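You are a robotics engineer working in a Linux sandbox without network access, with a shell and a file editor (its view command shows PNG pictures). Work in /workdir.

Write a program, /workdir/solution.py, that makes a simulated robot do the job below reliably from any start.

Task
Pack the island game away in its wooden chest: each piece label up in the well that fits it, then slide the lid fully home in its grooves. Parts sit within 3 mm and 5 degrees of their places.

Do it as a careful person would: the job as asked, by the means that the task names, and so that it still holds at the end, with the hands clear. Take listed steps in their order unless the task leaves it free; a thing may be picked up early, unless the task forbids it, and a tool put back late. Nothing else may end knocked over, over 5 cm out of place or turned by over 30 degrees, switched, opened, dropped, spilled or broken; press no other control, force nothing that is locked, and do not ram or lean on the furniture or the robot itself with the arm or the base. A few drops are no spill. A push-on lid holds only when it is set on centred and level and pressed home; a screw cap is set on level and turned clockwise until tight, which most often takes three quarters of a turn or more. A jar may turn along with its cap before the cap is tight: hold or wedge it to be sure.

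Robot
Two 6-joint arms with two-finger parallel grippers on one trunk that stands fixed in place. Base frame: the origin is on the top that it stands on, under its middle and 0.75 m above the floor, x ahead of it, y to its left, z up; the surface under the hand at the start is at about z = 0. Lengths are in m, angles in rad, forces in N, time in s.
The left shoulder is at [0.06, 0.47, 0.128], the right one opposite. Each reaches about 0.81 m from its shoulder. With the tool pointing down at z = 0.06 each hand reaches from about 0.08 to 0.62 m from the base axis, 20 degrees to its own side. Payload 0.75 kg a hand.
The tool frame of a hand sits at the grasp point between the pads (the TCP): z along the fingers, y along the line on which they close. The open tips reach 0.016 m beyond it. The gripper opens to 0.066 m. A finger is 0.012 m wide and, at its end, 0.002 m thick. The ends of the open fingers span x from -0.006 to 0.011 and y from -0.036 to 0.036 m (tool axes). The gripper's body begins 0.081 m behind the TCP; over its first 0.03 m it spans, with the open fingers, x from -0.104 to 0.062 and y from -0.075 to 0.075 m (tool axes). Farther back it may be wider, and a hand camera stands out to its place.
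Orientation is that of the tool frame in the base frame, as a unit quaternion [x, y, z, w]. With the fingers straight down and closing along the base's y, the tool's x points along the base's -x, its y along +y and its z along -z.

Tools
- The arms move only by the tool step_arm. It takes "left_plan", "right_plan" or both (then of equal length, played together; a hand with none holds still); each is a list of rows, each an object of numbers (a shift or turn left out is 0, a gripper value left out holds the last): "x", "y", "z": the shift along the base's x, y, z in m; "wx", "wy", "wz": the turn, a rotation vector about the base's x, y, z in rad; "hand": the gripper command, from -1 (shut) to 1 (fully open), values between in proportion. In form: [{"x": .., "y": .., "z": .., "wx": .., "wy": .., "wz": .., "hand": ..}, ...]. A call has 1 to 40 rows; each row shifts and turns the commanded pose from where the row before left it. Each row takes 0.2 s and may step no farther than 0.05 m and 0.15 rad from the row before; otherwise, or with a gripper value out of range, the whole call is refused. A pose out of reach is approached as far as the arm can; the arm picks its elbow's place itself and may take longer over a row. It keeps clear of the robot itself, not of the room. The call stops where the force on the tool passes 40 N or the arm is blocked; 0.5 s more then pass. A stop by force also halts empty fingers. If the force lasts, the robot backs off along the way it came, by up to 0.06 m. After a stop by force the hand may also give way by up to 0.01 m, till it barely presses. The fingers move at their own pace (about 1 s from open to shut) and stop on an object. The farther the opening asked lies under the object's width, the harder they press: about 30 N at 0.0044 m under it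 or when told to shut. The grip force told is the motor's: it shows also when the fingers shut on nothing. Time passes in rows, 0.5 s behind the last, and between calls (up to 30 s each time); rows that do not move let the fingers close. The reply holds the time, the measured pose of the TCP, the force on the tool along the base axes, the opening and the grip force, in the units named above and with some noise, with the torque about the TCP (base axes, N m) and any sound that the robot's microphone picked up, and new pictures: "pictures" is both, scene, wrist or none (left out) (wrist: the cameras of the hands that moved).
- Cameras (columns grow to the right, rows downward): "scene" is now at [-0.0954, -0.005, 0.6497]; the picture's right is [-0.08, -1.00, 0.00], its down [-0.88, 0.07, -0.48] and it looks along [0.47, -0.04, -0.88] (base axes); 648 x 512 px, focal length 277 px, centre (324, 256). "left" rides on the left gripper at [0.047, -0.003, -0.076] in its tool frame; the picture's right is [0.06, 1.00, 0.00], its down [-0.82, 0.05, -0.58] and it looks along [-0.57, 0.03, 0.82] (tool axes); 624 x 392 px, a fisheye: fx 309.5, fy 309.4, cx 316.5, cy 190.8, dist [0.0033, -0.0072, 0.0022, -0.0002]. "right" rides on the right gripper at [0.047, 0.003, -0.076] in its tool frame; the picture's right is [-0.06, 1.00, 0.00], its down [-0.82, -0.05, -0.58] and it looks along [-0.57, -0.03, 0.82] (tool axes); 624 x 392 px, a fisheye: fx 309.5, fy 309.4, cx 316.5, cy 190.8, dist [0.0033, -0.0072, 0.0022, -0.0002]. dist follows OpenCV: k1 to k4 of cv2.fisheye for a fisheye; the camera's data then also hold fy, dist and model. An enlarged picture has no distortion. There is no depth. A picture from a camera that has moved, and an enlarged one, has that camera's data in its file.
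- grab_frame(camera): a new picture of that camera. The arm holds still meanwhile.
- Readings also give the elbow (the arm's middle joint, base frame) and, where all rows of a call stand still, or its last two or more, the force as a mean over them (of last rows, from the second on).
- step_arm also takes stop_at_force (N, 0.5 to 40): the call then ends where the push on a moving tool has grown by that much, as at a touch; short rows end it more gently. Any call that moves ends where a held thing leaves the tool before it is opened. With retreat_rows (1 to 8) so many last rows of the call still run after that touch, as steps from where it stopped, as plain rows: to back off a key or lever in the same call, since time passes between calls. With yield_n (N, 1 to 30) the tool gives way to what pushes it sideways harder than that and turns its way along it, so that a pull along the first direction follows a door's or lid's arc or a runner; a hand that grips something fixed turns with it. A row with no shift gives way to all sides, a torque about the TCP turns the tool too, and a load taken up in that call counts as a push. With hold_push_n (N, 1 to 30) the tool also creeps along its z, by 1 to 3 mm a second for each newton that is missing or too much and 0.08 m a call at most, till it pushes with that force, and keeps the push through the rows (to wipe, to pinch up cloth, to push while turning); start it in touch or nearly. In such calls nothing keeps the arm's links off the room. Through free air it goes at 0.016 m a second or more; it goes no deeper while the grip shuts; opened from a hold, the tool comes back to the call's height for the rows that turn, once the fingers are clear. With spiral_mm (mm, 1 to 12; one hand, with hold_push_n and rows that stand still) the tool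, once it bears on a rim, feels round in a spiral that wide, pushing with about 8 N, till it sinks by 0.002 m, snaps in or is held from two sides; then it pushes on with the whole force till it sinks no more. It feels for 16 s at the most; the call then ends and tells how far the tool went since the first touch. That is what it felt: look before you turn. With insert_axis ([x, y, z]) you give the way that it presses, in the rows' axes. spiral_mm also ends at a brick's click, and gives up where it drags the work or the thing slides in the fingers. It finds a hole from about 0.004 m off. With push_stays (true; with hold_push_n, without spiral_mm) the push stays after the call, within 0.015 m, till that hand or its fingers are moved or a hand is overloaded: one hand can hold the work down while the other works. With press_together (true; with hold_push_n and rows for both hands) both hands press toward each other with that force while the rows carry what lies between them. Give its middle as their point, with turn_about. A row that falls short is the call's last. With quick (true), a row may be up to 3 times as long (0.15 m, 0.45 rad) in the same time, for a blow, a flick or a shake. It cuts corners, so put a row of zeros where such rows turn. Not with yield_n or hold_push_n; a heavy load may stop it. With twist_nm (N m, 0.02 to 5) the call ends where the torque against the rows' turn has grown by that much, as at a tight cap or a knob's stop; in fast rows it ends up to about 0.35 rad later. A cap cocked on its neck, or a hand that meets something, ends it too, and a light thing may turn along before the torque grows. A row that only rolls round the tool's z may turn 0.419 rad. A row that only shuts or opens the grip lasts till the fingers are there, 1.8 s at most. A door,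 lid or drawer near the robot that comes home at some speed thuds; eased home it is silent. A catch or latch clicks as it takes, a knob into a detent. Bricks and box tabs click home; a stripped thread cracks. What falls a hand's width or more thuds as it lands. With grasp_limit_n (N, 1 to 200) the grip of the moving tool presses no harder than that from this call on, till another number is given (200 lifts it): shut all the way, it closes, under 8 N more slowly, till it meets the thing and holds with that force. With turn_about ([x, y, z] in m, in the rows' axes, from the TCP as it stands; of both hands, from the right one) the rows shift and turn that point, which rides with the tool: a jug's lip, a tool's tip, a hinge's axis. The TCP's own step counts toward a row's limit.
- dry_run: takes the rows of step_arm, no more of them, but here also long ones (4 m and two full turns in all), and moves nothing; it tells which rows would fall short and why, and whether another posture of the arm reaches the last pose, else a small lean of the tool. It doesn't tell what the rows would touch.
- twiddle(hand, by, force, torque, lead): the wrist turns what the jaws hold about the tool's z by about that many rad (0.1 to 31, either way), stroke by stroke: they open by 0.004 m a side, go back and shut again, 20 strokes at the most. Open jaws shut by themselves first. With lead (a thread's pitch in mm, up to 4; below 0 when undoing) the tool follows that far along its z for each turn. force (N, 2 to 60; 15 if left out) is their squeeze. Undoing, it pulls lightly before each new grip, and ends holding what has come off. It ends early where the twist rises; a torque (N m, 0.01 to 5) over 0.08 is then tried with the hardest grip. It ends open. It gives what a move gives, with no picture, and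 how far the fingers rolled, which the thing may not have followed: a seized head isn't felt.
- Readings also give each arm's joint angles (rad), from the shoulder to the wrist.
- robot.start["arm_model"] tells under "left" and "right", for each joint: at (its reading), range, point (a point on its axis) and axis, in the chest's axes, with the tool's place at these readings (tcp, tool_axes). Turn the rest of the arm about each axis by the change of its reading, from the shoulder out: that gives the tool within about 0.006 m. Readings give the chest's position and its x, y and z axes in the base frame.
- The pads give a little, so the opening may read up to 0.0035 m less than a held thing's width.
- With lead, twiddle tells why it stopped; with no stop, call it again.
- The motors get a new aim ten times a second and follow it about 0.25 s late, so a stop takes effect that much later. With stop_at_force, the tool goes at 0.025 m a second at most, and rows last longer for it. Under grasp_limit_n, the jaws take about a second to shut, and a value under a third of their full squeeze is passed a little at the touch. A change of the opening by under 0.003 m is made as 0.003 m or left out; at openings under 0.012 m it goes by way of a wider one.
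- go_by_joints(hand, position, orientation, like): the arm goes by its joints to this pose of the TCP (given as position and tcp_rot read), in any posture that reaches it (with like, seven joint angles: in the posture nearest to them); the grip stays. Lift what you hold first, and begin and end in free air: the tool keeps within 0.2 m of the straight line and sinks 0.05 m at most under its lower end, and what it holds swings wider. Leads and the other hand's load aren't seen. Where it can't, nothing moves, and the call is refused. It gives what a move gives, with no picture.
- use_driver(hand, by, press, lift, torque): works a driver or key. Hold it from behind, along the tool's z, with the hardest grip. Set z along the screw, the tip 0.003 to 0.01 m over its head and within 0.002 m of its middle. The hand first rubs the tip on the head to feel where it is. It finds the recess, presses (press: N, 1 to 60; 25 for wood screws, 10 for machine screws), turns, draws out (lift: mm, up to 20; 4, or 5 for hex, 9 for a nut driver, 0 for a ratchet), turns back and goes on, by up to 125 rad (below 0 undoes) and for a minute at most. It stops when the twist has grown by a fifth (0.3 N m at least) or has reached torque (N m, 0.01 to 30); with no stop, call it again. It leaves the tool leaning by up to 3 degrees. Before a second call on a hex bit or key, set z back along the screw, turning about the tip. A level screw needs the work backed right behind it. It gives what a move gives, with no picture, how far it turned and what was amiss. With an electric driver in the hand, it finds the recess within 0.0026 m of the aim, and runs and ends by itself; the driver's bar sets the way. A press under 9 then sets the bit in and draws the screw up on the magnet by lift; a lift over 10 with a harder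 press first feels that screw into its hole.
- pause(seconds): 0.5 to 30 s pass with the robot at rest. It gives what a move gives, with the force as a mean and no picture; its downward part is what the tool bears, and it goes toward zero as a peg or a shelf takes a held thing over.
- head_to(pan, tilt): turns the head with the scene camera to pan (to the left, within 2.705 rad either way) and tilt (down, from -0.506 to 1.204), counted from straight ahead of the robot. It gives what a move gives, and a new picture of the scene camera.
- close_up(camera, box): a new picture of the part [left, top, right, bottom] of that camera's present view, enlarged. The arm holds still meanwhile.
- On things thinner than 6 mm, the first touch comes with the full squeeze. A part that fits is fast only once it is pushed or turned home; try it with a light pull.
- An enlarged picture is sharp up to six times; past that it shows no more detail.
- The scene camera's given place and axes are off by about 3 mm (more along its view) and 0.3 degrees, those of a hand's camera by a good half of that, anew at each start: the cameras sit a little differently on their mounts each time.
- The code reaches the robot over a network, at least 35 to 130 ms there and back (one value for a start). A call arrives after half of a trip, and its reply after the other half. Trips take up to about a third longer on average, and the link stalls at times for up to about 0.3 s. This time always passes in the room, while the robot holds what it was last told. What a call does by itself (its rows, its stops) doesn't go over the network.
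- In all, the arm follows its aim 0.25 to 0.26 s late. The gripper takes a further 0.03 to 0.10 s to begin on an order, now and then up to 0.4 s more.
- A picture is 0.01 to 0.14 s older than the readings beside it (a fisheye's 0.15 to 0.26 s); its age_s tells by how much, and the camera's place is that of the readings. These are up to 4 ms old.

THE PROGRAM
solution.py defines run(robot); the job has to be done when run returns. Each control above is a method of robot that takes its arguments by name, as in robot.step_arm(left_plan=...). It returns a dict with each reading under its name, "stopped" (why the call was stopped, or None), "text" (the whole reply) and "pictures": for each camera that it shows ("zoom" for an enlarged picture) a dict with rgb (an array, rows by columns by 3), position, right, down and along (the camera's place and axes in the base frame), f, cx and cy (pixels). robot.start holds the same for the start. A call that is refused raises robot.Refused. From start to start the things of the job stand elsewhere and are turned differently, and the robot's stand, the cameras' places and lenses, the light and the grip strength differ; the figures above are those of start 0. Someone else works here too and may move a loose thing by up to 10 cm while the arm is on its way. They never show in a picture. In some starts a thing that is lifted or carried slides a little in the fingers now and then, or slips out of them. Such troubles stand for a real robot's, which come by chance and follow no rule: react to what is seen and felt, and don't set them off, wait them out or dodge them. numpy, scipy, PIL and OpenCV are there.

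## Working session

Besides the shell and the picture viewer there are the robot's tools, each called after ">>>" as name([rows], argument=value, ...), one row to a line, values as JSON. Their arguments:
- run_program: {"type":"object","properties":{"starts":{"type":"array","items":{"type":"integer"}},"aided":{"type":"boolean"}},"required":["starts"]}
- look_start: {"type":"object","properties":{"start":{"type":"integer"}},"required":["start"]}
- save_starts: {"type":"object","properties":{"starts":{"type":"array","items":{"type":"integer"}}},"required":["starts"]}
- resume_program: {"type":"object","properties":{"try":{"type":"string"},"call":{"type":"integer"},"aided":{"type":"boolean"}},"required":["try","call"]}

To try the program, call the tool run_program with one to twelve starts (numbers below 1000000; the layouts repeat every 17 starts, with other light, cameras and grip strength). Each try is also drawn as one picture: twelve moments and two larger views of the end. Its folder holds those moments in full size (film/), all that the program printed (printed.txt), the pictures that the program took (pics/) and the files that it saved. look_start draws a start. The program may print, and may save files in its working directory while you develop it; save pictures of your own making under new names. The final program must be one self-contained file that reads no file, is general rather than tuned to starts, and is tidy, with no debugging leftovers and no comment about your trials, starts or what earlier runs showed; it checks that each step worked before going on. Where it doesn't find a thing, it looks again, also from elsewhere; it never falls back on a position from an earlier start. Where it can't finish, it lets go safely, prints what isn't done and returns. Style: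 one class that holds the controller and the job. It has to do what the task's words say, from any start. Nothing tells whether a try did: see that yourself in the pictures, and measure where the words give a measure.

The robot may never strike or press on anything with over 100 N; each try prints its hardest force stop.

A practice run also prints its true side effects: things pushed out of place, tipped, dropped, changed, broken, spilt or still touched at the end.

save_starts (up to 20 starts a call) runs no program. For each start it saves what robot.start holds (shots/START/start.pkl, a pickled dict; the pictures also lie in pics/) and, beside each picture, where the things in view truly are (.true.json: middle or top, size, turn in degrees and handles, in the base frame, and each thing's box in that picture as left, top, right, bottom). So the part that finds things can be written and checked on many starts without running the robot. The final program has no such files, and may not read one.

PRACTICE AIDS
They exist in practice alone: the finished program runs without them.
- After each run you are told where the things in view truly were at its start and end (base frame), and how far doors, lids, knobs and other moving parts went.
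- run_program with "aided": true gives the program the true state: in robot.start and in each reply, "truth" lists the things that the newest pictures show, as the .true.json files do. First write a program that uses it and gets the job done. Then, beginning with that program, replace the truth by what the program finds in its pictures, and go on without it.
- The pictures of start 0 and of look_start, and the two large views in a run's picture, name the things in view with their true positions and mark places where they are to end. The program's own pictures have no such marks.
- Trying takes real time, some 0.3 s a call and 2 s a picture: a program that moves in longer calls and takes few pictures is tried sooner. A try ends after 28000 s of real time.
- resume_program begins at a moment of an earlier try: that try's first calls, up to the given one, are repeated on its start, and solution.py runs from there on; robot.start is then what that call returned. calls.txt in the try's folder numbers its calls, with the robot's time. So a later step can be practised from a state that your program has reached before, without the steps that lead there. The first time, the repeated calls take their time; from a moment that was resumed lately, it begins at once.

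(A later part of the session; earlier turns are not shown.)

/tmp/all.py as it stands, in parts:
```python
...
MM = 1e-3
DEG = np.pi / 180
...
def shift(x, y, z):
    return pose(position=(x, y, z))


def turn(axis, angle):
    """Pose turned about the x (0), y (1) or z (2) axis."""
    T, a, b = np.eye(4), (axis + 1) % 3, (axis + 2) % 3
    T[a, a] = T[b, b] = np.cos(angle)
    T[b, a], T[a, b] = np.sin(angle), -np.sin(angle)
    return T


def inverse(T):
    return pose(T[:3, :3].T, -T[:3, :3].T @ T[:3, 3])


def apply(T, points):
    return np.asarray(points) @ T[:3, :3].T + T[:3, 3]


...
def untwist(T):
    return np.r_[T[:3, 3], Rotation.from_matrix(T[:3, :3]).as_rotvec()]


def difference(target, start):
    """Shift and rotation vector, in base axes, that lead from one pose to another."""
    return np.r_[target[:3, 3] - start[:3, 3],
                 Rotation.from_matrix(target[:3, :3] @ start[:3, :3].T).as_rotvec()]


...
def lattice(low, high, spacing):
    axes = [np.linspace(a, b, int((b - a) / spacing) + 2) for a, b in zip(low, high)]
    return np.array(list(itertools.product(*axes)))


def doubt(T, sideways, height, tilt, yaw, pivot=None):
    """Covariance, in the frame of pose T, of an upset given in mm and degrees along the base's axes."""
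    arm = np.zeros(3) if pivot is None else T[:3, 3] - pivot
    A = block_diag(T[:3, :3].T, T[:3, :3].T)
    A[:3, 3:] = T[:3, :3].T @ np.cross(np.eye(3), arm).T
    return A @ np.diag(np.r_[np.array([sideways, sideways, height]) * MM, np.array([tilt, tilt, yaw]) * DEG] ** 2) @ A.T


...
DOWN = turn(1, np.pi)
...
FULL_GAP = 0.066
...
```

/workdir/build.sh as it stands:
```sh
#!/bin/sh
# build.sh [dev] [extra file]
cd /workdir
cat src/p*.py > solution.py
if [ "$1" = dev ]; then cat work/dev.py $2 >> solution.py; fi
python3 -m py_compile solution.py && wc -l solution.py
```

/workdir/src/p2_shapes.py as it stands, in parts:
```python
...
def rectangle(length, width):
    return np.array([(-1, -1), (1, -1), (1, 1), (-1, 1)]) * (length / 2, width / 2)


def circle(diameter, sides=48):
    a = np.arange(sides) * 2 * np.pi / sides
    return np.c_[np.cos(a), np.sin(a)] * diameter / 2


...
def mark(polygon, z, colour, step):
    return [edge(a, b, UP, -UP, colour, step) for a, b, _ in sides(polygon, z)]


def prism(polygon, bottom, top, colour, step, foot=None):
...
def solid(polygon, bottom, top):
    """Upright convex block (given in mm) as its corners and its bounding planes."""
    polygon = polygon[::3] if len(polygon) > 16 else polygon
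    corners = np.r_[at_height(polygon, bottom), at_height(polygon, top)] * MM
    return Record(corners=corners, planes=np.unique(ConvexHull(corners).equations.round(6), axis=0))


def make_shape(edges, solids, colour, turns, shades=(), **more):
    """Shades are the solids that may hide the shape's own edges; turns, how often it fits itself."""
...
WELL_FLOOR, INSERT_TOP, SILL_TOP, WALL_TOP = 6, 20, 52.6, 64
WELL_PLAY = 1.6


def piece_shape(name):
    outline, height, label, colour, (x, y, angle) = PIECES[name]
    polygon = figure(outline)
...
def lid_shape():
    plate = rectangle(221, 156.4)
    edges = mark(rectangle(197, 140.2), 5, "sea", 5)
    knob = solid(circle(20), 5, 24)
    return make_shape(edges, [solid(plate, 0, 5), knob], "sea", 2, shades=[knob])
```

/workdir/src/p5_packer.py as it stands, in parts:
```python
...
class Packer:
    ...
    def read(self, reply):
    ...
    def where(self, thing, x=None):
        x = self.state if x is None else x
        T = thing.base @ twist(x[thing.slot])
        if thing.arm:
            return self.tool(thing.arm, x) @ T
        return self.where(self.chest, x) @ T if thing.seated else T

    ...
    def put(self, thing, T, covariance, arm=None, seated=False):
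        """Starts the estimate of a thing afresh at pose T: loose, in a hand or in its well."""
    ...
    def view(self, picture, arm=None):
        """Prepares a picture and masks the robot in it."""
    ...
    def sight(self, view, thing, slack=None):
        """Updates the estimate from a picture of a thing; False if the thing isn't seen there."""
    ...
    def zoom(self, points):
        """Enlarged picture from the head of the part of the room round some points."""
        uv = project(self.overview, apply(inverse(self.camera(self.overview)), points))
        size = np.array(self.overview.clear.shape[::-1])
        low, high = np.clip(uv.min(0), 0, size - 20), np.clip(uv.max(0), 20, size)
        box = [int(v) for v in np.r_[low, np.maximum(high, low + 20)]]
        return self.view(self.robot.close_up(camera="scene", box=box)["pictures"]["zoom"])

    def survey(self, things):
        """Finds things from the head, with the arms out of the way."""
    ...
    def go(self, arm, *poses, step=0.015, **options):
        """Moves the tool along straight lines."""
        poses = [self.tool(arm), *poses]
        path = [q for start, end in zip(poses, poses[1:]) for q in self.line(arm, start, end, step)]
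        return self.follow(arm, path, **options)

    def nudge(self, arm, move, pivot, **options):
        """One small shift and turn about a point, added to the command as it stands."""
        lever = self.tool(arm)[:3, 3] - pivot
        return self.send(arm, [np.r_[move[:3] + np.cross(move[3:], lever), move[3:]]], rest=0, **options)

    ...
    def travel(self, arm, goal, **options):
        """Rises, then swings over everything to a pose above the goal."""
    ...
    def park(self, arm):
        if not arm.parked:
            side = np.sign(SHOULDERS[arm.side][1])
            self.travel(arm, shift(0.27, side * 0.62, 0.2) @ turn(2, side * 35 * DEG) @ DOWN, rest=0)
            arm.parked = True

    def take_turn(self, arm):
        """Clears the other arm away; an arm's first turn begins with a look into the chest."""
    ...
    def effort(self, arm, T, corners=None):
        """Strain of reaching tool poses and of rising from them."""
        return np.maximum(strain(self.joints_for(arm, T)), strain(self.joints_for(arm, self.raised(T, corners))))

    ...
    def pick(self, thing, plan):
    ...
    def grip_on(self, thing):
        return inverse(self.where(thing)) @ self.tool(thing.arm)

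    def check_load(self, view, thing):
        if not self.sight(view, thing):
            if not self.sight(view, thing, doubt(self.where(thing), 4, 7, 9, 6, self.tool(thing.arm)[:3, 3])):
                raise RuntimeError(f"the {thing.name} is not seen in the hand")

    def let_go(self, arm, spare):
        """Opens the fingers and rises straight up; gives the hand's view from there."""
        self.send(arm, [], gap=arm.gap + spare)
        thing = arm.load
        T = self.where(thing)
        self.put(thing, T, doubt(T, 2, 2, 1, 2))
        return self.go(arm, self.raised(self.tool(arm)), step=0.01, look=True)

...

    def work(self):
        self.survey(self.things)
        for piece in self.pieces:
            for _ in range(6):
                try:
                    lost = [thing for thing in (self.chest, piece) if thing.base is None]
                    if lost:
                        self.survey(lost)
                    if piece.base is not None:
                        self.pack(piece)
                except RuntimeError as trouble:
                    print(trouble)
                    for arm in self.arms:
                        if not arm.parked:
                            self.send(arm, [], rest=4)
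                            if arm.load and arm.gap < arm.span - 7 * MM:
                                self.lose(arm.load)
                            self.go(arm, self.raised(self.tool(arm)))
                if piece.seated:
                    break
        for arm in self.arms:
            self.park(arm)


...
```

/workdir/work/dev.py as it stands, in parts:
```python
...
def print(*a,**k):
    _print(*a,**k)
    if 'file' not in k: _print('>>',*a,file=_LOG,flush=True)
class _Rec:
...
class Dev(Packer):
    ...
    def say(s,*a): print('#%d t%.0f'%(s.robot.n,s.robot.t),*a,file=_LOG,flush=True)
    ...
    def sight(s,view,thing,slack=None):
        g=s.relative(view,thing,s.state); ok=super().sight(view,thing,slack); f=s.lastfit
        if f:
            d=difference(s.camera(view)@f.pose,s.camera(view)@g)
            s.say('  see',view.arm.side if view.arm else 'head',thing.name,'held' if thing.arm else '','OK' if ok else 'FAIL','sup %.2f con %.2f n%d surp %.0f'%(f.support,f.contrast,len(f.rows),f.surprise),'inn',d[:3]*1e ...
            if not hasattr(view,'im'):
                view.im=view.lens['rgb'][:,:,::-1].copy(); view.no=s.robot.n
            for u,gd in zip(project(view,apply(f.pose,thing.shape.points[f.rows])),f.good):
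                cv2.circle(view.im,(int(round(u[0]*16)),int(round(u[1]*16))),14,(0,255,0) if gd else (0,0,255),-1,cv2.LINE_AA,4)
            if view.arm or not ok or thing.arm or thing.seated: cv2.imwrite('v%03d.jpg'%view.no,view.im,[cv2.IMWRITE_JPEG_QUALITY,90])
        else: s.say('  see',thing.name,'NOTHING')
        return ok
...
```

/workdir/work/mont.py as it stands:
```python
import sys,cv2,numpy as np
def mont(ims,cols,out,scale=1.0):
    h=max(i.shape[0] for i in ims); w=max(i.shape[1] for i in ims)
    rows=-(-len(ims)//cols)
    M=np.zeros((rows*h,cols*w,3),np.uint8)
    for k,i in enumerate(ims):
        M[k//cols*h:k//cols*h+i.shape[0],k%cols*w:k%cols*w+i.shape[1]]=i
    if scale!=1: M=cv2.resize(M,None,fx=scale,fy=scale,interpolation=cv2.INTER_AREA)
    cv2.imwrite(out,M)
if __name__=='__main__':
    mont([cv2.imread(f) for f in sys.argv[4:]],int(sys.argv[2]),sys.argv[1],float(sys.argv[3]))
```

View /workdir/runs/012_start0/film.png

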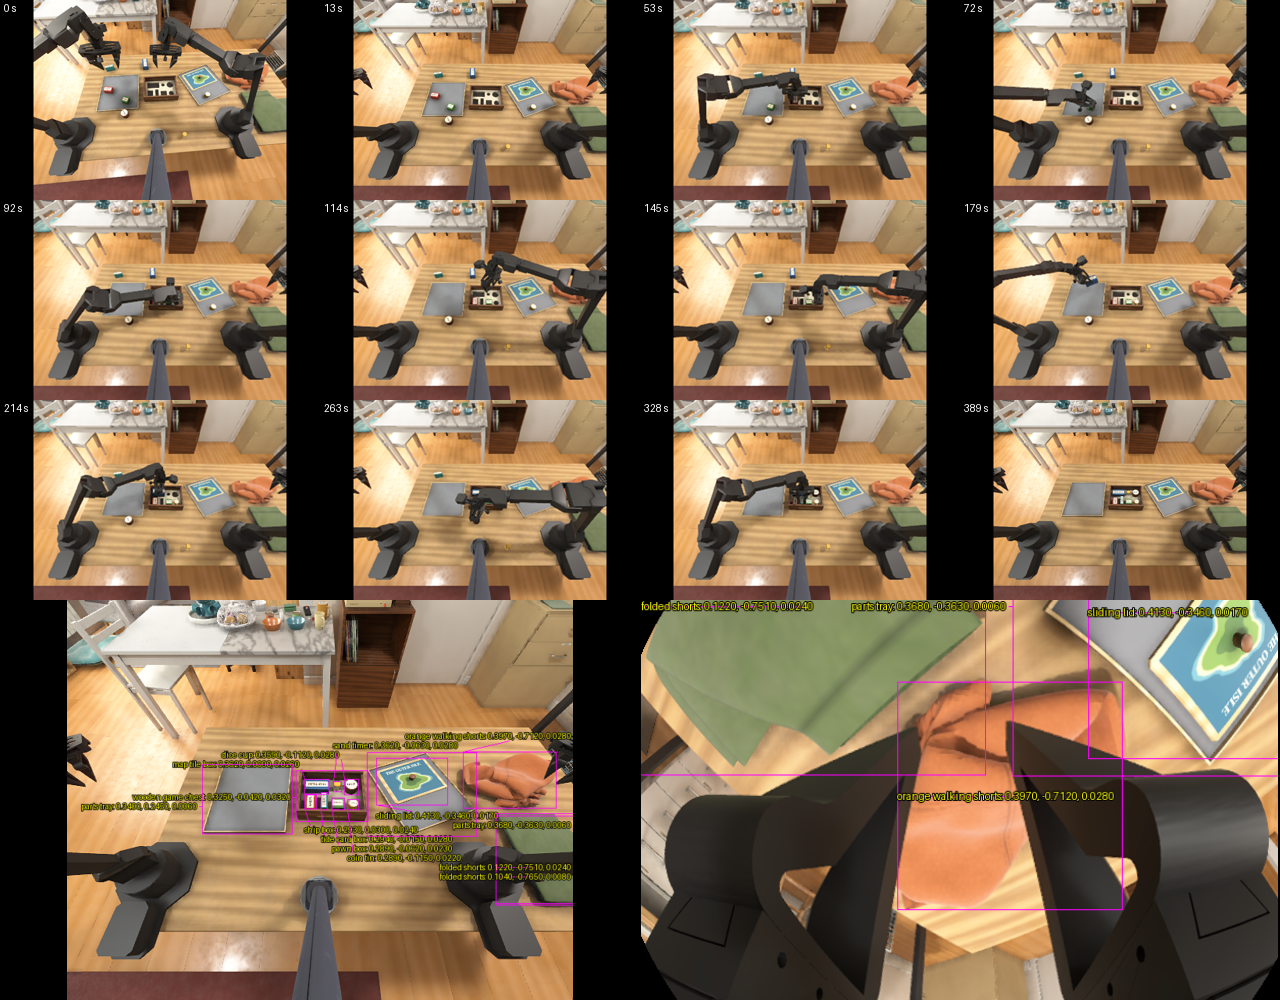

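```bash
cd /workdir && python3 work/mont.py /tmp/m.png 4 0.6 runs/005_start1/pics/*zoom.png runs/006_start1/pics/*zoom.png; ls runs/005_start1/pics/*zoom.png runs/006_start1/pics/*zoom.png; ls runs/006_start1/pics/*.png | wc -l
```

```text
runs/005_start1/pics/003_zoom.png
runs/005_start1/pics/007_zoom.png
runs/005_start1/pics/009_zoom.png
runs/005_start1/pics/013_zoom.png
runs/005_start1/pics/015_zoom.png
runs/005_start1/pics/019_zoom.png
3[ WARN:0@0.087] global loadsave.cpp:275 findDecoder imread_('runs/006_start1/pics/*zoom.png'): can't open/read file: check file path/integrity
Traceback (most recent call last):
  File "/workdir/work/mont.py", line 11, in <module>
    mont([cv2.imread(f) for f in sys.argv[4:]],int(sys.argv[2]),sys.argv[1],float(sys.argv[3]))
    ~~~~^^^^^^^^^^^^^^^^^^^^^^^^^^^^^^^^^^^^^^^^^^^^^^^^^^^^^^^^^^^^^^^^^^^^^^^^^^^^^^^^^^^^^^^
  File "/workdir/work/mont.py", line 3, in mont
    h=max(i.shape[0] for i in ims); w=max(i.shape[1] for i in ims)
  File "/workdir/work/mont.py", line 3, in <genexpr>
    h=max(i.shape[0] for i in ims); w=max(i.shape[1] for i in ims)
          ^^^^^^^
AttributeError: 'NoneType' object has no attribute 'shape'
ls: cannot access 'runs/006_start1/pics/*zoom.png': No such file or directory
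```

View /tmp/m.png

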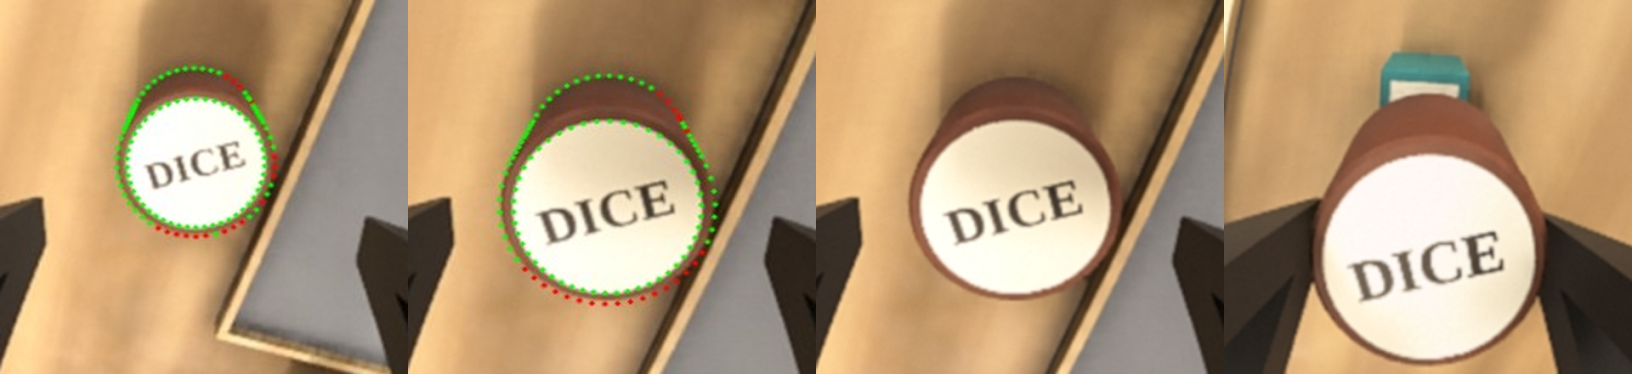

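```bash
cd /workdir && python3 work/mont.py /tmp/m.png 3 0.7 runs/005_start1/pics/*zoom.png
```

```text
(no output)
```

View /tmp/m.png

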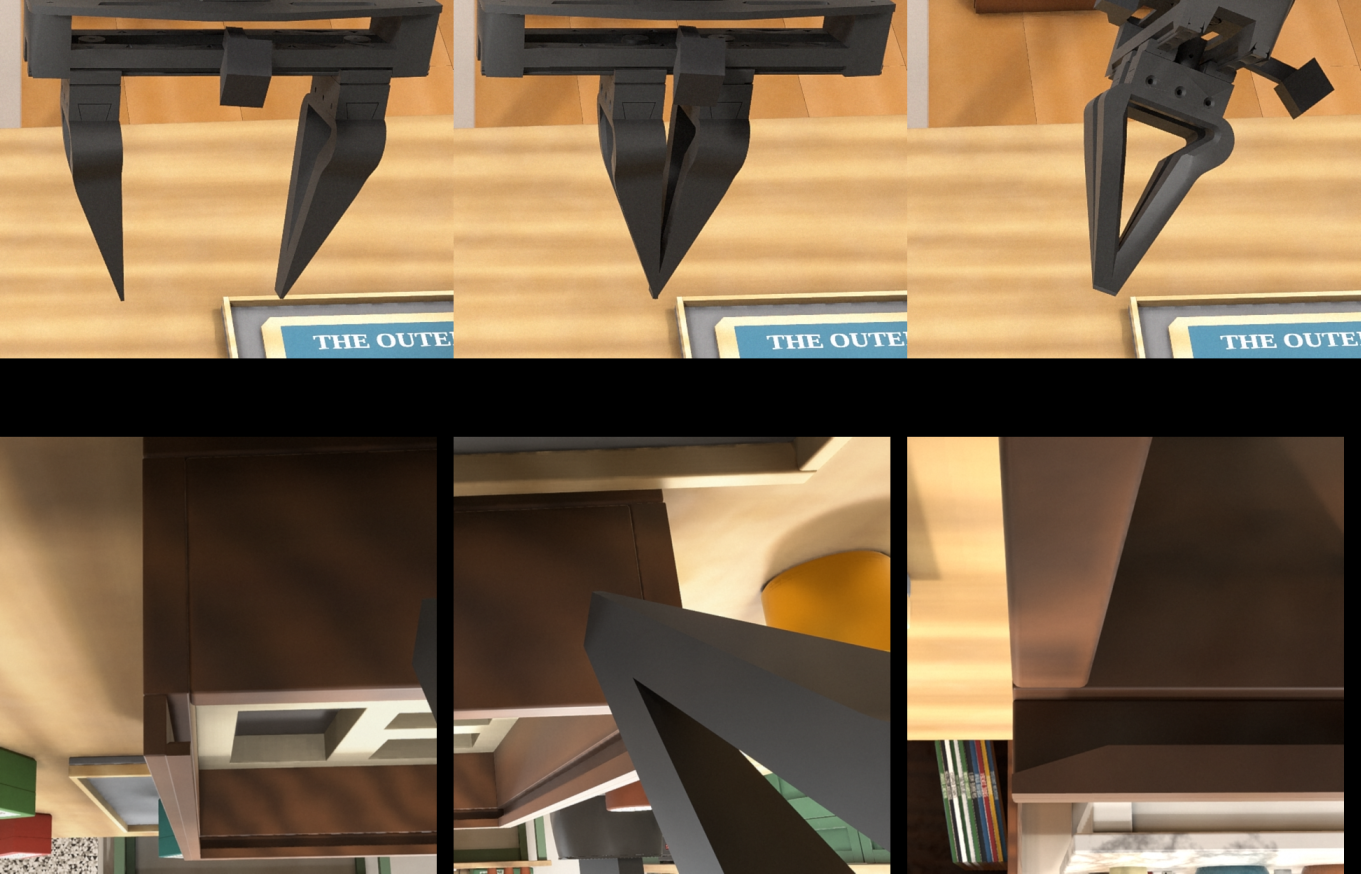

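```bash
cd /workdir && ls runs/004_start0/pics/*.png | sed 's/.*\///' | tr '\n' ' '; python3 work/mont.py /tmp/m.png 3 0.75 runs/003_start0/pics/0{10_right,12_zoom,14_right,15_right,16_zoom,08_right}.png
```

```text
000_left.png 000_right.png 000_scene.png 002_scene.png 003_zoom.png 004_right.png 004_scene.png 005_zoom.png 006_scene.png 007_zoom.png 008_right.png 009_zoom.png 010_right.png 012_zoom.png 013_right.png 014_zoom.png 017_right.png 018_zoom.png 019_right.png 020_zoom.png 023_right.png 024_zoom.png 026_right.png 027_zoom.png 029_right.png 031_zoom.png 032_right.png 033_zoom.png 037_right.png 038_zoom.png 042_right.png 043_zoom.png 048_left.png 049_zoom.png 053_left.png 054_zoom.png 058_left.png 059_zoom.png 063_left.png 064_zoom.png 067_left.png 069_zoom.png 
```

View /tmp/m.png

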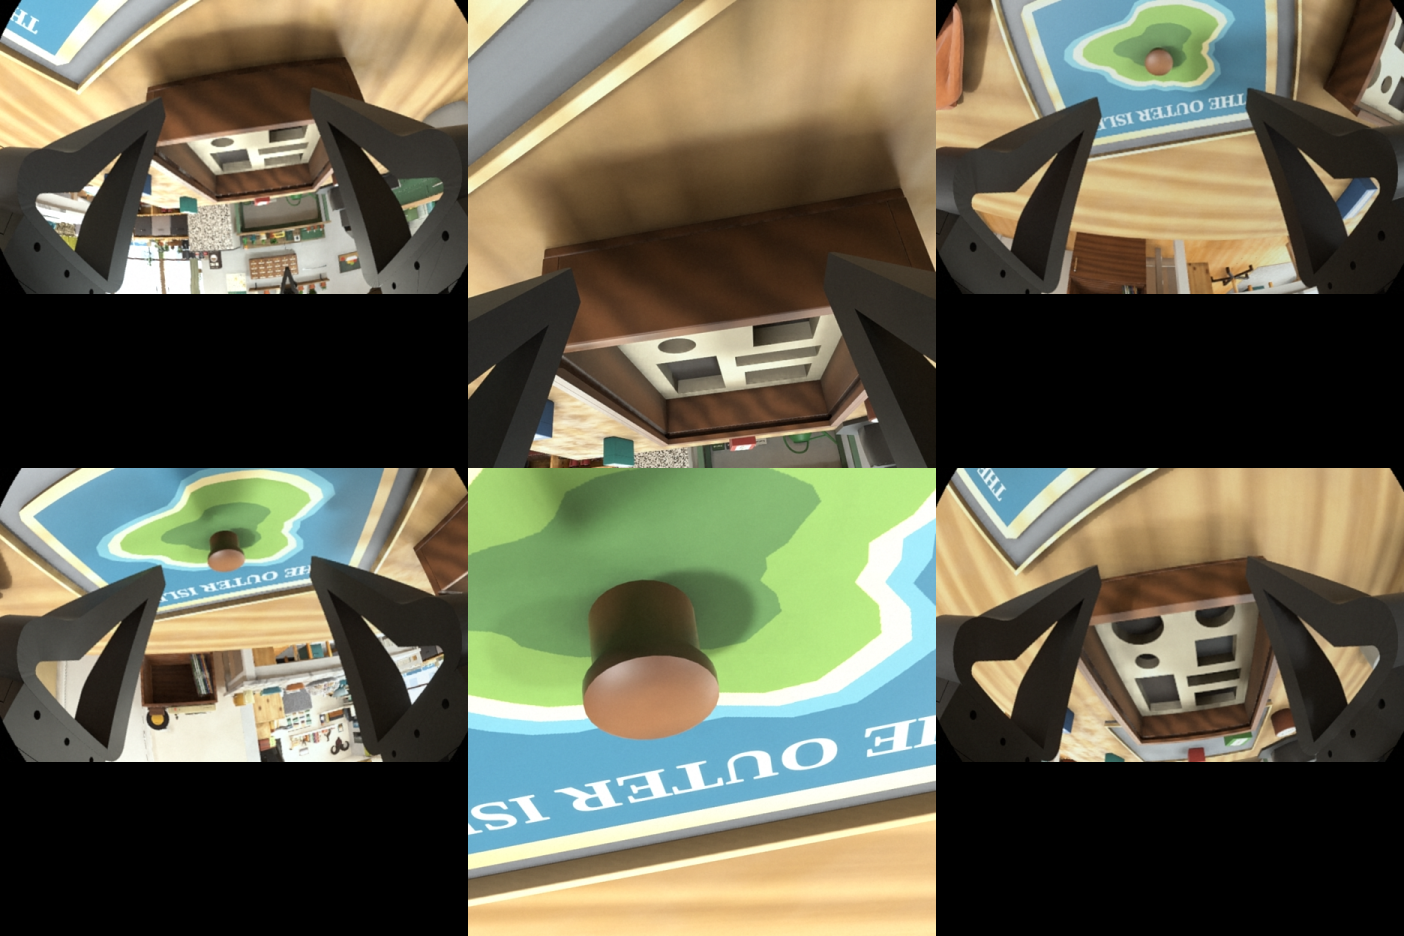

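```bash
cd /workdir && python3 - <<'E'
import re
p='src/p2_shapes.py'; s=open(p).read()
s=s.replace('''    plate = rectangle(221, 156.4)
    edges = mark(rectangle(197, 140.2), 5, "sea", 5)
    knob = solid(circle(20), 5, 24)
    return make_shape(edges, [solid(plate, 0, 5), knob], "sea", 2, shades=[knob])
''','''    edges = mark(rectangle(197, 140.2), 5, "sea", 5) + prism(circle(20, 24), 20.5, 24, "brown", 5)
    knob = solid(circle(19), 5, 24)
    return make_shape(edges, [solid(rectangle(221, 156.4), 0, 5), knob], "sea", 2, shades=[knob])
''')
s=s.replace('''WELL_PLAY = 1.6
''','''WELL_PLAY = 1.6
MOUTH = shift(0.113, 0, SILL_TOP * MM)  # middle of the sill's outer edge, in the chest's frame
NOSE = shift(-0.1105, 0, 0)  # middle of the leading edge, in the lid's frame
LID_TRAVEL = 0.222
''')
open(p,'w').write(s)
p='src/p5_packer.py'; s=open(p).read()
s=s.replace('''    def work(self):
''','''    # ------------------------------------------------------------ the lid

    def lid_place(self, depth, lift=0):
        """Pose of the lid in line with its grooves, its nose so far past the mouth."""
        return self.where(self.chest) @ MOUTH @ shift(-depth, 0, lift) @ inverse(NOSE)

    def lid_depth(self):
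        return -apply(inverse(self.where(self.chest) @ MOUTH), (self.where(self.lid) @ NOSE)[:3, 3])[0]

    def facing_mouth(self, x, z, lean):
        """Tool pose on the chest's middle line, the fingertips at x and z and leaning toward the mouth."""
        return self.where(self.chest) @ shift(x, 0, z) @ DOWN @ turn(1, -lean * DEG) @ shift(0, 0, -0.016)

    def best_lid_pick(self):
        """The knob is round, so any turn of the hand will do; fingers before and behind it push best."""
        T = self.where(self.lid)
        if T[:3, 0] @ self.where(self.chest)[:3, 0] < 0:
            T = T @ turn(2, np.pi)
            self.put(self.lid, T, doubt(T, 5, 2.5, 0.1, 3))
        way, options = np.array([T, self.lid_place(-0.03), self.lid_place(LID_TRAVEL)]), []
        for arm, angle, lean in itertools.product(self.arms, np.arange(12) * 30 * DEG, (0, 15, 30)):
            grip = shift(0, 0, 0.0225) @ turn(2, angle) @ DOWN @ turn(1, -lean * DEG) @ shift(-3 * MM, 0, -1 * MM)
            cost = self.effort(arm, way @ grip).sum() + 2 * np.cos(angle) ** 2 + (lean / 30) ** 2
            options.append(Record(cost=cost, arm=arm, grip=grip, width=0.02, gap=0.04))
        plan = min(options, key=lambda option: option.cost)
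        if plan.cost == np.inf:
            raise RuntimeError("no way to take the lid")
        return plan

    def watch_lid(self, view):
        self.covariance[self.chest.slot, self.chest.slot] += doubt(np.eye(4), 0.3, 0, 0, 0.1)
        if not self.sight(view, self.chest):
            raise RuntimeError("the chest is not where it was")
        self.check_load(view, self.lid)

    def thread(self, arm, helper):
        """Steers the lid's nose into the grooves in small steps, watched from the other hand."""
        for step in range(50):
            if step % 3 == 0:
                self.watch_lid(self.view(self.robot.grab_frame(camera=helper.side)["pictures"][helper.side], helper))
                if self.lid_depth() > 0.025:
                    return
            depth, nose = self.lid_depth(), self.where(self.lid) @ NOSE
            lift = np.interp(depth, (0.003, 0.012), (2.2 * MM, 0.3 * MM))
            move = difference(self.lid_place(depth, lift) @ NOSE, nose)
            off = np.linalg.norm(move[:3] * (0.6, 0.6, 1)) + 0.08 * abs(move[3:] @ nose[:3, 0])
            ahead = 3.5 * MM if off < 1.2 * MM or depth > 3 * MM else np.clip(-depth - 5 * MM, -2 * MM, 5 * MM)
            self.say('  thread depth %.1f off %.1f' % (depth / MM, off / MM), 'e', untwist(inverse(self.where(self.chest) @ MOUTH) @ nose) * np.r_[[1e3] * 3, [1 / DEG] * 3], 'F', arm.force)
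            move[:3] = np.clip(0.8 * move[:3], -2.5 * MM, 2.5 * MM) - ahead * self.where(self.chest)[:3, 0]
            self.nudge(arm, move * (1, 1, 1, 0.6, 0.6, 0.6), nose[:3, 3])
        raise RuntimeError("the lid doesn't enter its grooves")

    def close_lid(self):
        plan = self.best_lid_pick()
        arm, helper = plan.arm, next(other for other in self.arms if other is not plan.arm)
        self.take_turn(arm)
        self.pick(self.lid, plan)
        self.check_load(self.travel(arm, self.lid_place(-0.025) @ self.grip_on(self.lid), look=True), self.lid)
        self.watch_lid(self.travel(helper, self.facing_mouth(-0.01, 0.125, 35), gap=FULL_GAP, look=True))
        self.go(arm, self.lid_place(-0.02, 3 * MM) @ self.grip_on(self.lid), step=0.01)
        self.thread(arm, helper)
        self.travel(helper, self.facing_mouth(-0.125, 0.048, 45))
        self.go(helper, self.facing_mouth(-0.125, 0.048, 45), self.facing_mouth(-0.114, 0.048, 45), step=0.01)
        for _ in range(12):
            depth = self.lid_depth()
            self.go(arm, self.lid_place(min(depth + 0.04, LID_TRAVEL + 0.005), 0.3 * MM) @ self.grip_on(self.lid), step=0.008)
            self.watch_lid(self.zoom(apply(self.where(self.chest), lattice((-0.14, -0.11, 0), (0.14 + max(0.2 - depth, 0), 0.11, 0.07), 1))))
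            self.say('  slide', 'e', untwist(inverse(self.where(self.chest) @ MOUTH) @ self.where(self.lid) @ NOSE) * np.r_[[1e3] * 3, [1 / DEG] * 3], 'F', arm.force, 'helper', helper.force)
            if depth > LID_TRAVEL - 1 * MM and self.lid_depth() < depth + 0.5 * MM:
                break
        self.sight(self.let_go(arm, 0.02), self.lid)
        self.go(helper, self.facing_mouth(-0.13, 0.048, 45))

    def work(self):
''')
open(p,'w').write(s)
E
cat > work/lid1.py <<'E'
def run(robot):
    r=_Rec(robot); t0=time.time(); p=Dev(r)
    try:
        p.survey(p.things)
        for k in range(3):
            try:
                lost=[t for t in (p.chest,p.lid) if t.base is None]
                if lost: p.survey(lost)
                p.close_lid(); break
            except RuntimeError as e:
                print(e)
                if p.lid.arm: break
        if not p.lid.arm:
            for a in p.arms: p.park(a)
            v=p.zoom(apply(p.where(p.chest), lattice((-0.14, -0.11, 0), (0.14, 0.11, 0.07), 1)))
            p.sight(v,p.chest); p.sight(v,p.lid)
            print('final',untwist(inverse(p.where(p.chest) @ MOUTH) @ p.where(p.lid) @ NOSE) * np.r_[[1e3] * 3, [1 / DEG] * 3])
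    except Exception: traceback.print_exc(file=__import__('sys').stdout)
    finally:
        print('calls',r.n,'real %.0f s'%(time.time()-t0)); pickle.dump(r.log,open('log.pkl','wb'))
E
sed -i "s/if view.arm or not ok or thing.arm or thing.seated: cv2/if view.arm or not ok or thing.arm or thing.seated or thing is s.lid: cv2/" work/dev.py
./build.sh dev work/lid1.py
```

```text
1284 solution.py
```

>>> run_program(starts=[0,1,9], aided=true)

```text
start 0: the program ran to its end; ended at 34 s after 10 calls; force stops 0; side effects: none; picture: runs/013_start0/film.png
truly, at the start (base frame, m): wooden game chest middle [0.325, -0.043, 0.032], turned -91.0 degrees; map tile box middle [0.572, 0.059, 0.02], turned -177.0 degrees; dice cup middle [0.159, 0.19, 0.022], turned 34.0 degrees; sand timer middle [0.007, -0.151, 0.022], turned -1.0 degrees; ship box middle [0.343, 0.315, 0.023], turned 171.0 degrees; tide card box middle [0.552, 0.335, 0.022], turned -167.0 degrees; pawn box middle [0.254, 0.191, 0.022], turned -111.0 degrees; coin tin middle [0.252, -0.354, 0.021], turned 16.0 degrees; sliding lid middle [0.413, -0.346, 0.017], turned -70.0 degrees; parts tray middle [0.34, 0.245, 0.006], turned -90.0 degrees; parts tray middle [0.368, -0.363, 0.006], turned -70.0 degrees
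truly, at the end (base frame, m): wooden game chest middle [0.325, -0.043, 0.032], turned -91.0 degrees; map tile box middle [0.572, 0.059, 0.02], turned -177.0 degrees; dice cup middle [0.159, 0.19, 0.022], turned 34.0 degrees; sand timer middle [0.007, -0.151, 0.022], turned -1.0 degrees; ship box middle [0.343, 0.315, 0.023], turned 171.0 degrees; tide card box middle [0.552, 0.335, 0.022], turned -167.0 degrees; pawn box middle [0.254, 0.191, 0.022], turned -111.0 degrees; coin tin middle [0.252, -0.354, 0.021], turned 16.0 degrees; sliding lid middle [0.413, -0.346, 0.017], turned -70.0 degrees; parts tray middle [0.368, -0.363, 0.006], turned -70.0 degrees; parts tray middle [0.34, 0.245, 0.006], turned -90.0 degrees
Traceback (most recent call last):
  File "solution.py", line 1273, in run
    p.close_lid(); break
    ~~~~~~~~~~~^^
  File "solution.py", line 1152, in close_lid
    self.pick(self.lid, plan)
    ~~~~~~~~~^^^^^^^^^^^^^^^^
  File "solution.py", line 1249, in pick
    s.say('PICK',thing.name,plan.arm.side,'lean %.0f'%(np.arcsin(np.clip(-(s.where(thing)@plan.grip)[2,0],-1,1))/DEG),'w %.0f cost %.1f onward %.1f'%(plan.width*1e3,plan.cost,plan.onward),'q',s.joints_for(plan.arm,s.where(thing)@plan.grip))
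                                                                                                                                                                               ^^^^^^^^^^^
AttributeError: 'types.SimpleNamespace' object has no attribute 'onward'
calls 10 real 39 s

start 1: the program ran to its end; ended at 33 s after 10 calls; force stops 0; side effects: none; picture: runs/013_start1/film.png
truly, at the start (base frame, m): wooden game chest middle [0.305, -0.04, 0.032], turned -90.0 degrees; map tile box middle [0.329, 0.165, 0.025], turned 137.0 degrees; dice cup middle [0.12, 0.215, 0.022], turned 171.0 degrees; sand timer middle [0.296, -0.279, 0.027], turned 3.0 degrees; ship box middle [0.574, 0.335, 0.018], turned 139.0 degrees; tide card box middle [0.415, 0.206, 0.027], turned 144.0 degrees; pawn box middle [0.529, 0.101, 0.017], turned 22.0 degrees; coin tin middle [0.18, -0.106, 0.016], turned 76.0 degrees; sliding lid middle [0.422, -0.307, 0.017], turned -91.0 degrees; parts tray middle [0.34, 0.245, 0.006], turned -90.0 degrees; parts tray middle [0.374, -0.306, 0.006], turned -91.0 degrees
truly, at the end (base frame, m): wooden game chest middle [0.305, -0.04, 0.032], turned -90.0 degrees; map tile box middle [0.329, 0.165, 0.025], turned 137.0 degrees; dice cup middle [0.12, 0.215, 0.022], turned 171.0 degrees; sand timer middle [0.296, -0.279, 0.027], turned 3.0 degrees; ship box middle [0.574, 0.335, 0.018], turned 139.0 degrees; tide card box middle [0.415, 0.206, 0.027], turned 144.0 degrees; pawn box middle [0.529, 0.101, 0.017], turned 22.0 degrees; coin tin middle [0.18, -0.106, 0.016], turned 76.0 degrees; sliding lid middle [0.422, -0.307, 0.017], turned -91.0 degrees; parts tray middle [0.374, -0.306, 0.006], turned -91.0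 degrees; parts tray middle [0.34, 0.245, 0.006], turned -90.0 degrees
Traceback (most recent call last):
  File "solution.py", line 1273, in run
    p.close_lid(); break
    ~~~~~~~~~~~^^
  File "solution.py", line 1152, in close_lid
    self.pick(self.lid, plan)
    ~~~~~~~~~^^^^^^^^^^^^^^^^
  File "solution.py", line 1249, in pick
    s.say('PICK',thing.name,plan.arm.side,'lean %.0f'%(np.arcsin(np.clip(-(s.where(thing)@plan.grip)[2,0],-1,1))/DEG),'w %.0f cost %.1f onward %.1f'%(plan.width*1e3,plan.cost,plan.onward),'q',s.joints_for(plan.arm,s.where(thing)@plan.grip))
                                                                                                                                                                               ^^^^^^^^^^^
AttributeError: 'types.SimpleNamespace' object has no attribute 'onward'
calls 10 real 40 s

start 9: the program ran to its end; ended at 36 s after 10 calls; force stops 0; side effects: none; picture: runs/013_start9/film.png
truly, at the start (base frame, m): wooden game chest middle [0.355, 0.044, 0.032], turned 93.0 degrees; map tile box middle [0.169, -0.067, 0.02], turned -175.0 degrees; dice cup middle [0.131, 0.087, 0.022], turned 60.0 degrees; sand timer middle [0.506, 0.266, 0.022], turned 53.0 degrees; ship box middle [0.357, -0.208, 0.023], turned 119.0 degrees; tide card box middle [0.185, -0.221, 0.027], turned -121.0 degrees; pawn box middle [0.309, -0.331, 0.022], turned 120.0 degrees; coin tin middle [0.401, 0.43, 0.021], turned 21.0 degrees; sliding lid middle [0.256, 0.349, 0.017], turned 87.0 degrees; parts tray middle [0.288, -0.274, 0.006], turned 84.0 degrees; parts tray middle [0.304, 0.346, 0.006], turned 87.0 degrees
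truly, at the end (base frame, m): wooden game chest middle [0.355, 0.044, 0.032], turned 93.0 degrees; map tile box middle [0.169, -0.067, 0.02], turned -175.0 degrees; dice cup middle [0.131, 0.087, 0.022], turned 60.0 degrees; sand timer middle [0.506, 0.266, 0.022], turned 53.0 degrees; ship box middle [0.357, -0.208, 0.023], turned 119.0 degrees; tide card box middle [0.185, -0.221, 0.027], turned -121.0 degrees; pawn box middle [0.309, -0.331, 0.022], turned 120.0 degrees; coin tin middle [0.401, 0.43, 0.021], turned 21.0 degrees; sliding lid middle [0.256, 0.349, 0.017], turned 87.0 degrees; parts tray middle [0.304, 0.346, 0.006], turned 87.0 degrees; parts tray middle [0.288, -0.274, 0.006], turned 84.0 degrees
Traceback (most recent call last):
  File "solution.py", line 1273, in run
    p.close_lid(); break
    ~~~~~~~~~~~^^
  File "solution.py", line 1152, in close_lid
    self.pick(self.lid, plan)
    ~~~~~~~~~^^^^^^^^^^^^^^^^
  File "solution.py", line 1249, in pick
    s.say('PICK',thing.name,plan.arm.side,'lean %.0f'%(np.arcsin(np.clip(-(s.where(thing)@plan.grip)[2,0],-1,1))/DEG),'w %.0f cost %.1f onward %.1f'%(plan.width*1e3,plan.cost,plan.onward),'q',s.joints_for(plan.arm,s.where(thing)@plan.grip))
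                                                                                                                                                                               ^^^^^^^^^^^
AttributeError: 'types.SimpleNamespace' object has no attribute 'onward'
calls 10 real 43 s
```

```bash
cd /workdir && sed -i "s/plan.cost,plan.onward)/plan.cost,getattr(plan,'onward',0))/" work/dev.py && ./build.sh dev work/lid1.py && python3 -m pyflakes solution.py 2>/dev/null | head
```

```text
1284 solution.py
```

>>> run_program(starts=[0,9], aided=true)

```text
start 0: the program ran to its end; ended at 131 s after 82 calls; force stops 0; side effects: none; picture: runs/014_start0/film.png
truly, at the start (base frame, m): wooden game chest middle [0.325, -0.043, 0.032], turned -91.0 degrees; map tile box middle [0.572, 0.059, 0.02], turned -177.0 degrees; dice cup middle [0.159, 0.19, 0.022], turned 34.0 degrees; sand timer middle [0.007, -0.151, 0.022], turned -1.0 degrees; ship box middle [0.343, 0.315, 0.023], turned 171.0 degrees; tide card box middle [0.552, 0.335, 0.022], turned -167.0 degrees; pawn box middle [0.254, 0.191, 0.022], turned -111.0 degrees; coin tin middle [0.252, -0.354, 0.021], turned 16.0 degrees; sliding lid middle [0.413, -0.346, 0.017], turned -70.0 degrees; parts tray middle [0.34, 0.245, 0.006], turned -90.0 degrees; parts tray middle [0.368, -0.363, 0.006], turned -70.0 degrees
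truly, at the end (base frame, m): wooden game chest middle [0.327, -0.042, 0.032], turned -91.0 degrees; map tile box middle [0.572, 0.059, 0.02], turned -177.0 degrees; dice cup middle [0.159, 0.19, 0.022], turned 34.0 degrees; sand timer middle [0.007, -0.151, 0.022], turned -1.0 degrees; ship box middle [0.343, 0.315, 0.023], turned 171.0 degrees; tide card box middle [0.552, 0.335, 0.022], turned -167.0 degrees; pawn box middle [0.254, 0.191, 0.022], turned -111.0 degrees; coin tin middle [0.252, -0.354, 0.021], turned 16.0 degrees; sliding lid middle [0.328, -0.044, 0.065], turned -91.0 degrees; orange walking shorts middle [0.397, -0.712, 0.028], its own corners (two of the hem, then the upper outer ends) [[0.434, -0.735, 0.001], [0.426, -0.641, 0.001], [0.44, -0.628, 0.044], [0.463, -0.754, 0.011]], the middle of its top edge [0.406, -0.629, 0.051], 22% lying open; folded shorts middle [0.122, -0.751, 0.024], turned -89.0 degrees; folded shorts middle [0.104, -0.765, 0.008], turned -91.0 degrees; parts tray middle [0.368, -0.363, 0.006], turned -70.0 degrees; parts tray middle [0.34, 0.245, 0.006], turned -90.0 degrees
final [-221.1    1.    -0.5    0.2   -0.     0.3]
calls 82 real 155 s

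start 9: the program ran to its end; ended at 114 s after 59 calls; force stops 0; side effects: none; picture: runs/014_start9/film.png
truly, at the start (base frame, m): wooden game chest middle [0.355, 0.044, 0.032], turned 93.0 degrees; map tile box middle [0.169, -0.067, 0.02], turned -175.0 degrees; dice cup middle [0.131, 0.087, 0.022], turned 60.0 degrees; sand timer middle [0.506, 0.266, 0.022], turned 53.0 degrees; ship box middle [0.357, -0.208, 0.023], turned 119.0 degrees; tide card box middle [0.185, -0.221, 0.027], turned -121.0 degrees; pawn box middle [0.309, -0.331, 0.022], turned 120.0 degrees; coin tin middle [0.401, 0.43, 0.021], turned 21.0 degrees; sliding lid middle [0.256, 0.349, 0.017], turned 87.0 degrees; parts tray middle [0.288, -0.274, 0.006], turned 84.0 degrees; parts tray middle [0.304, 0.346, 0.006], turned 87.0 degrees
truly, at the end (base frame, m): wooden game chest middle [0.358, 0.042, 0.032], turned 93.0 degrees; map tile box middle [0.169, -0.067, 0.02], turned -175.0 degrees; dice cup middle [0.131, 0.087, 0.022], turned 60.0 degrees; sand timer middle [0.506, 0.266, 0.022], turned 53.0 degrees; ship box middle [0.357, -0.208, 0.023], turned 119.0 degrees; tide card box middle [0.185, -0.221, 0.027], turned -121.0 degrees; pawn box middle [0.309, -0.331, 0.022], turned 120.0 degrees; coin tin middle [0.401, 0.43, 0.021], turned 21.0 degrees; sliding lid middle [0.357, 0.043, 0.065], turned 93.0 degrees; orange walking shorts middle [0.253, 0.712, 0.028], its own corners (two of the hem, then the upper outer ends) [[0.215, 0.735, 0.001], [0.224, 0.641, 0.001], [0.21, 0.628, 0.044], [0.187, 0.754, 0.011]], the middle of its top edge [0.244, 0.629, 0.051], 22% lying open; folded shorts middle [0.527, 0.751, 0.024], turned 91.0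 degrees; parts tray middle [0.304, 0.346, 0.006], turned 87.0 degrees; folded shorts middle [0.546, 0.766, 0.008], turned 89.0 degrees; parts tray middle [0.288, -0.274, 0.006], turned 84.0 degrees
final [-221.7   -0.6   -1.    -0.    -0.3    0. ]
calls 59 real 131 s
```

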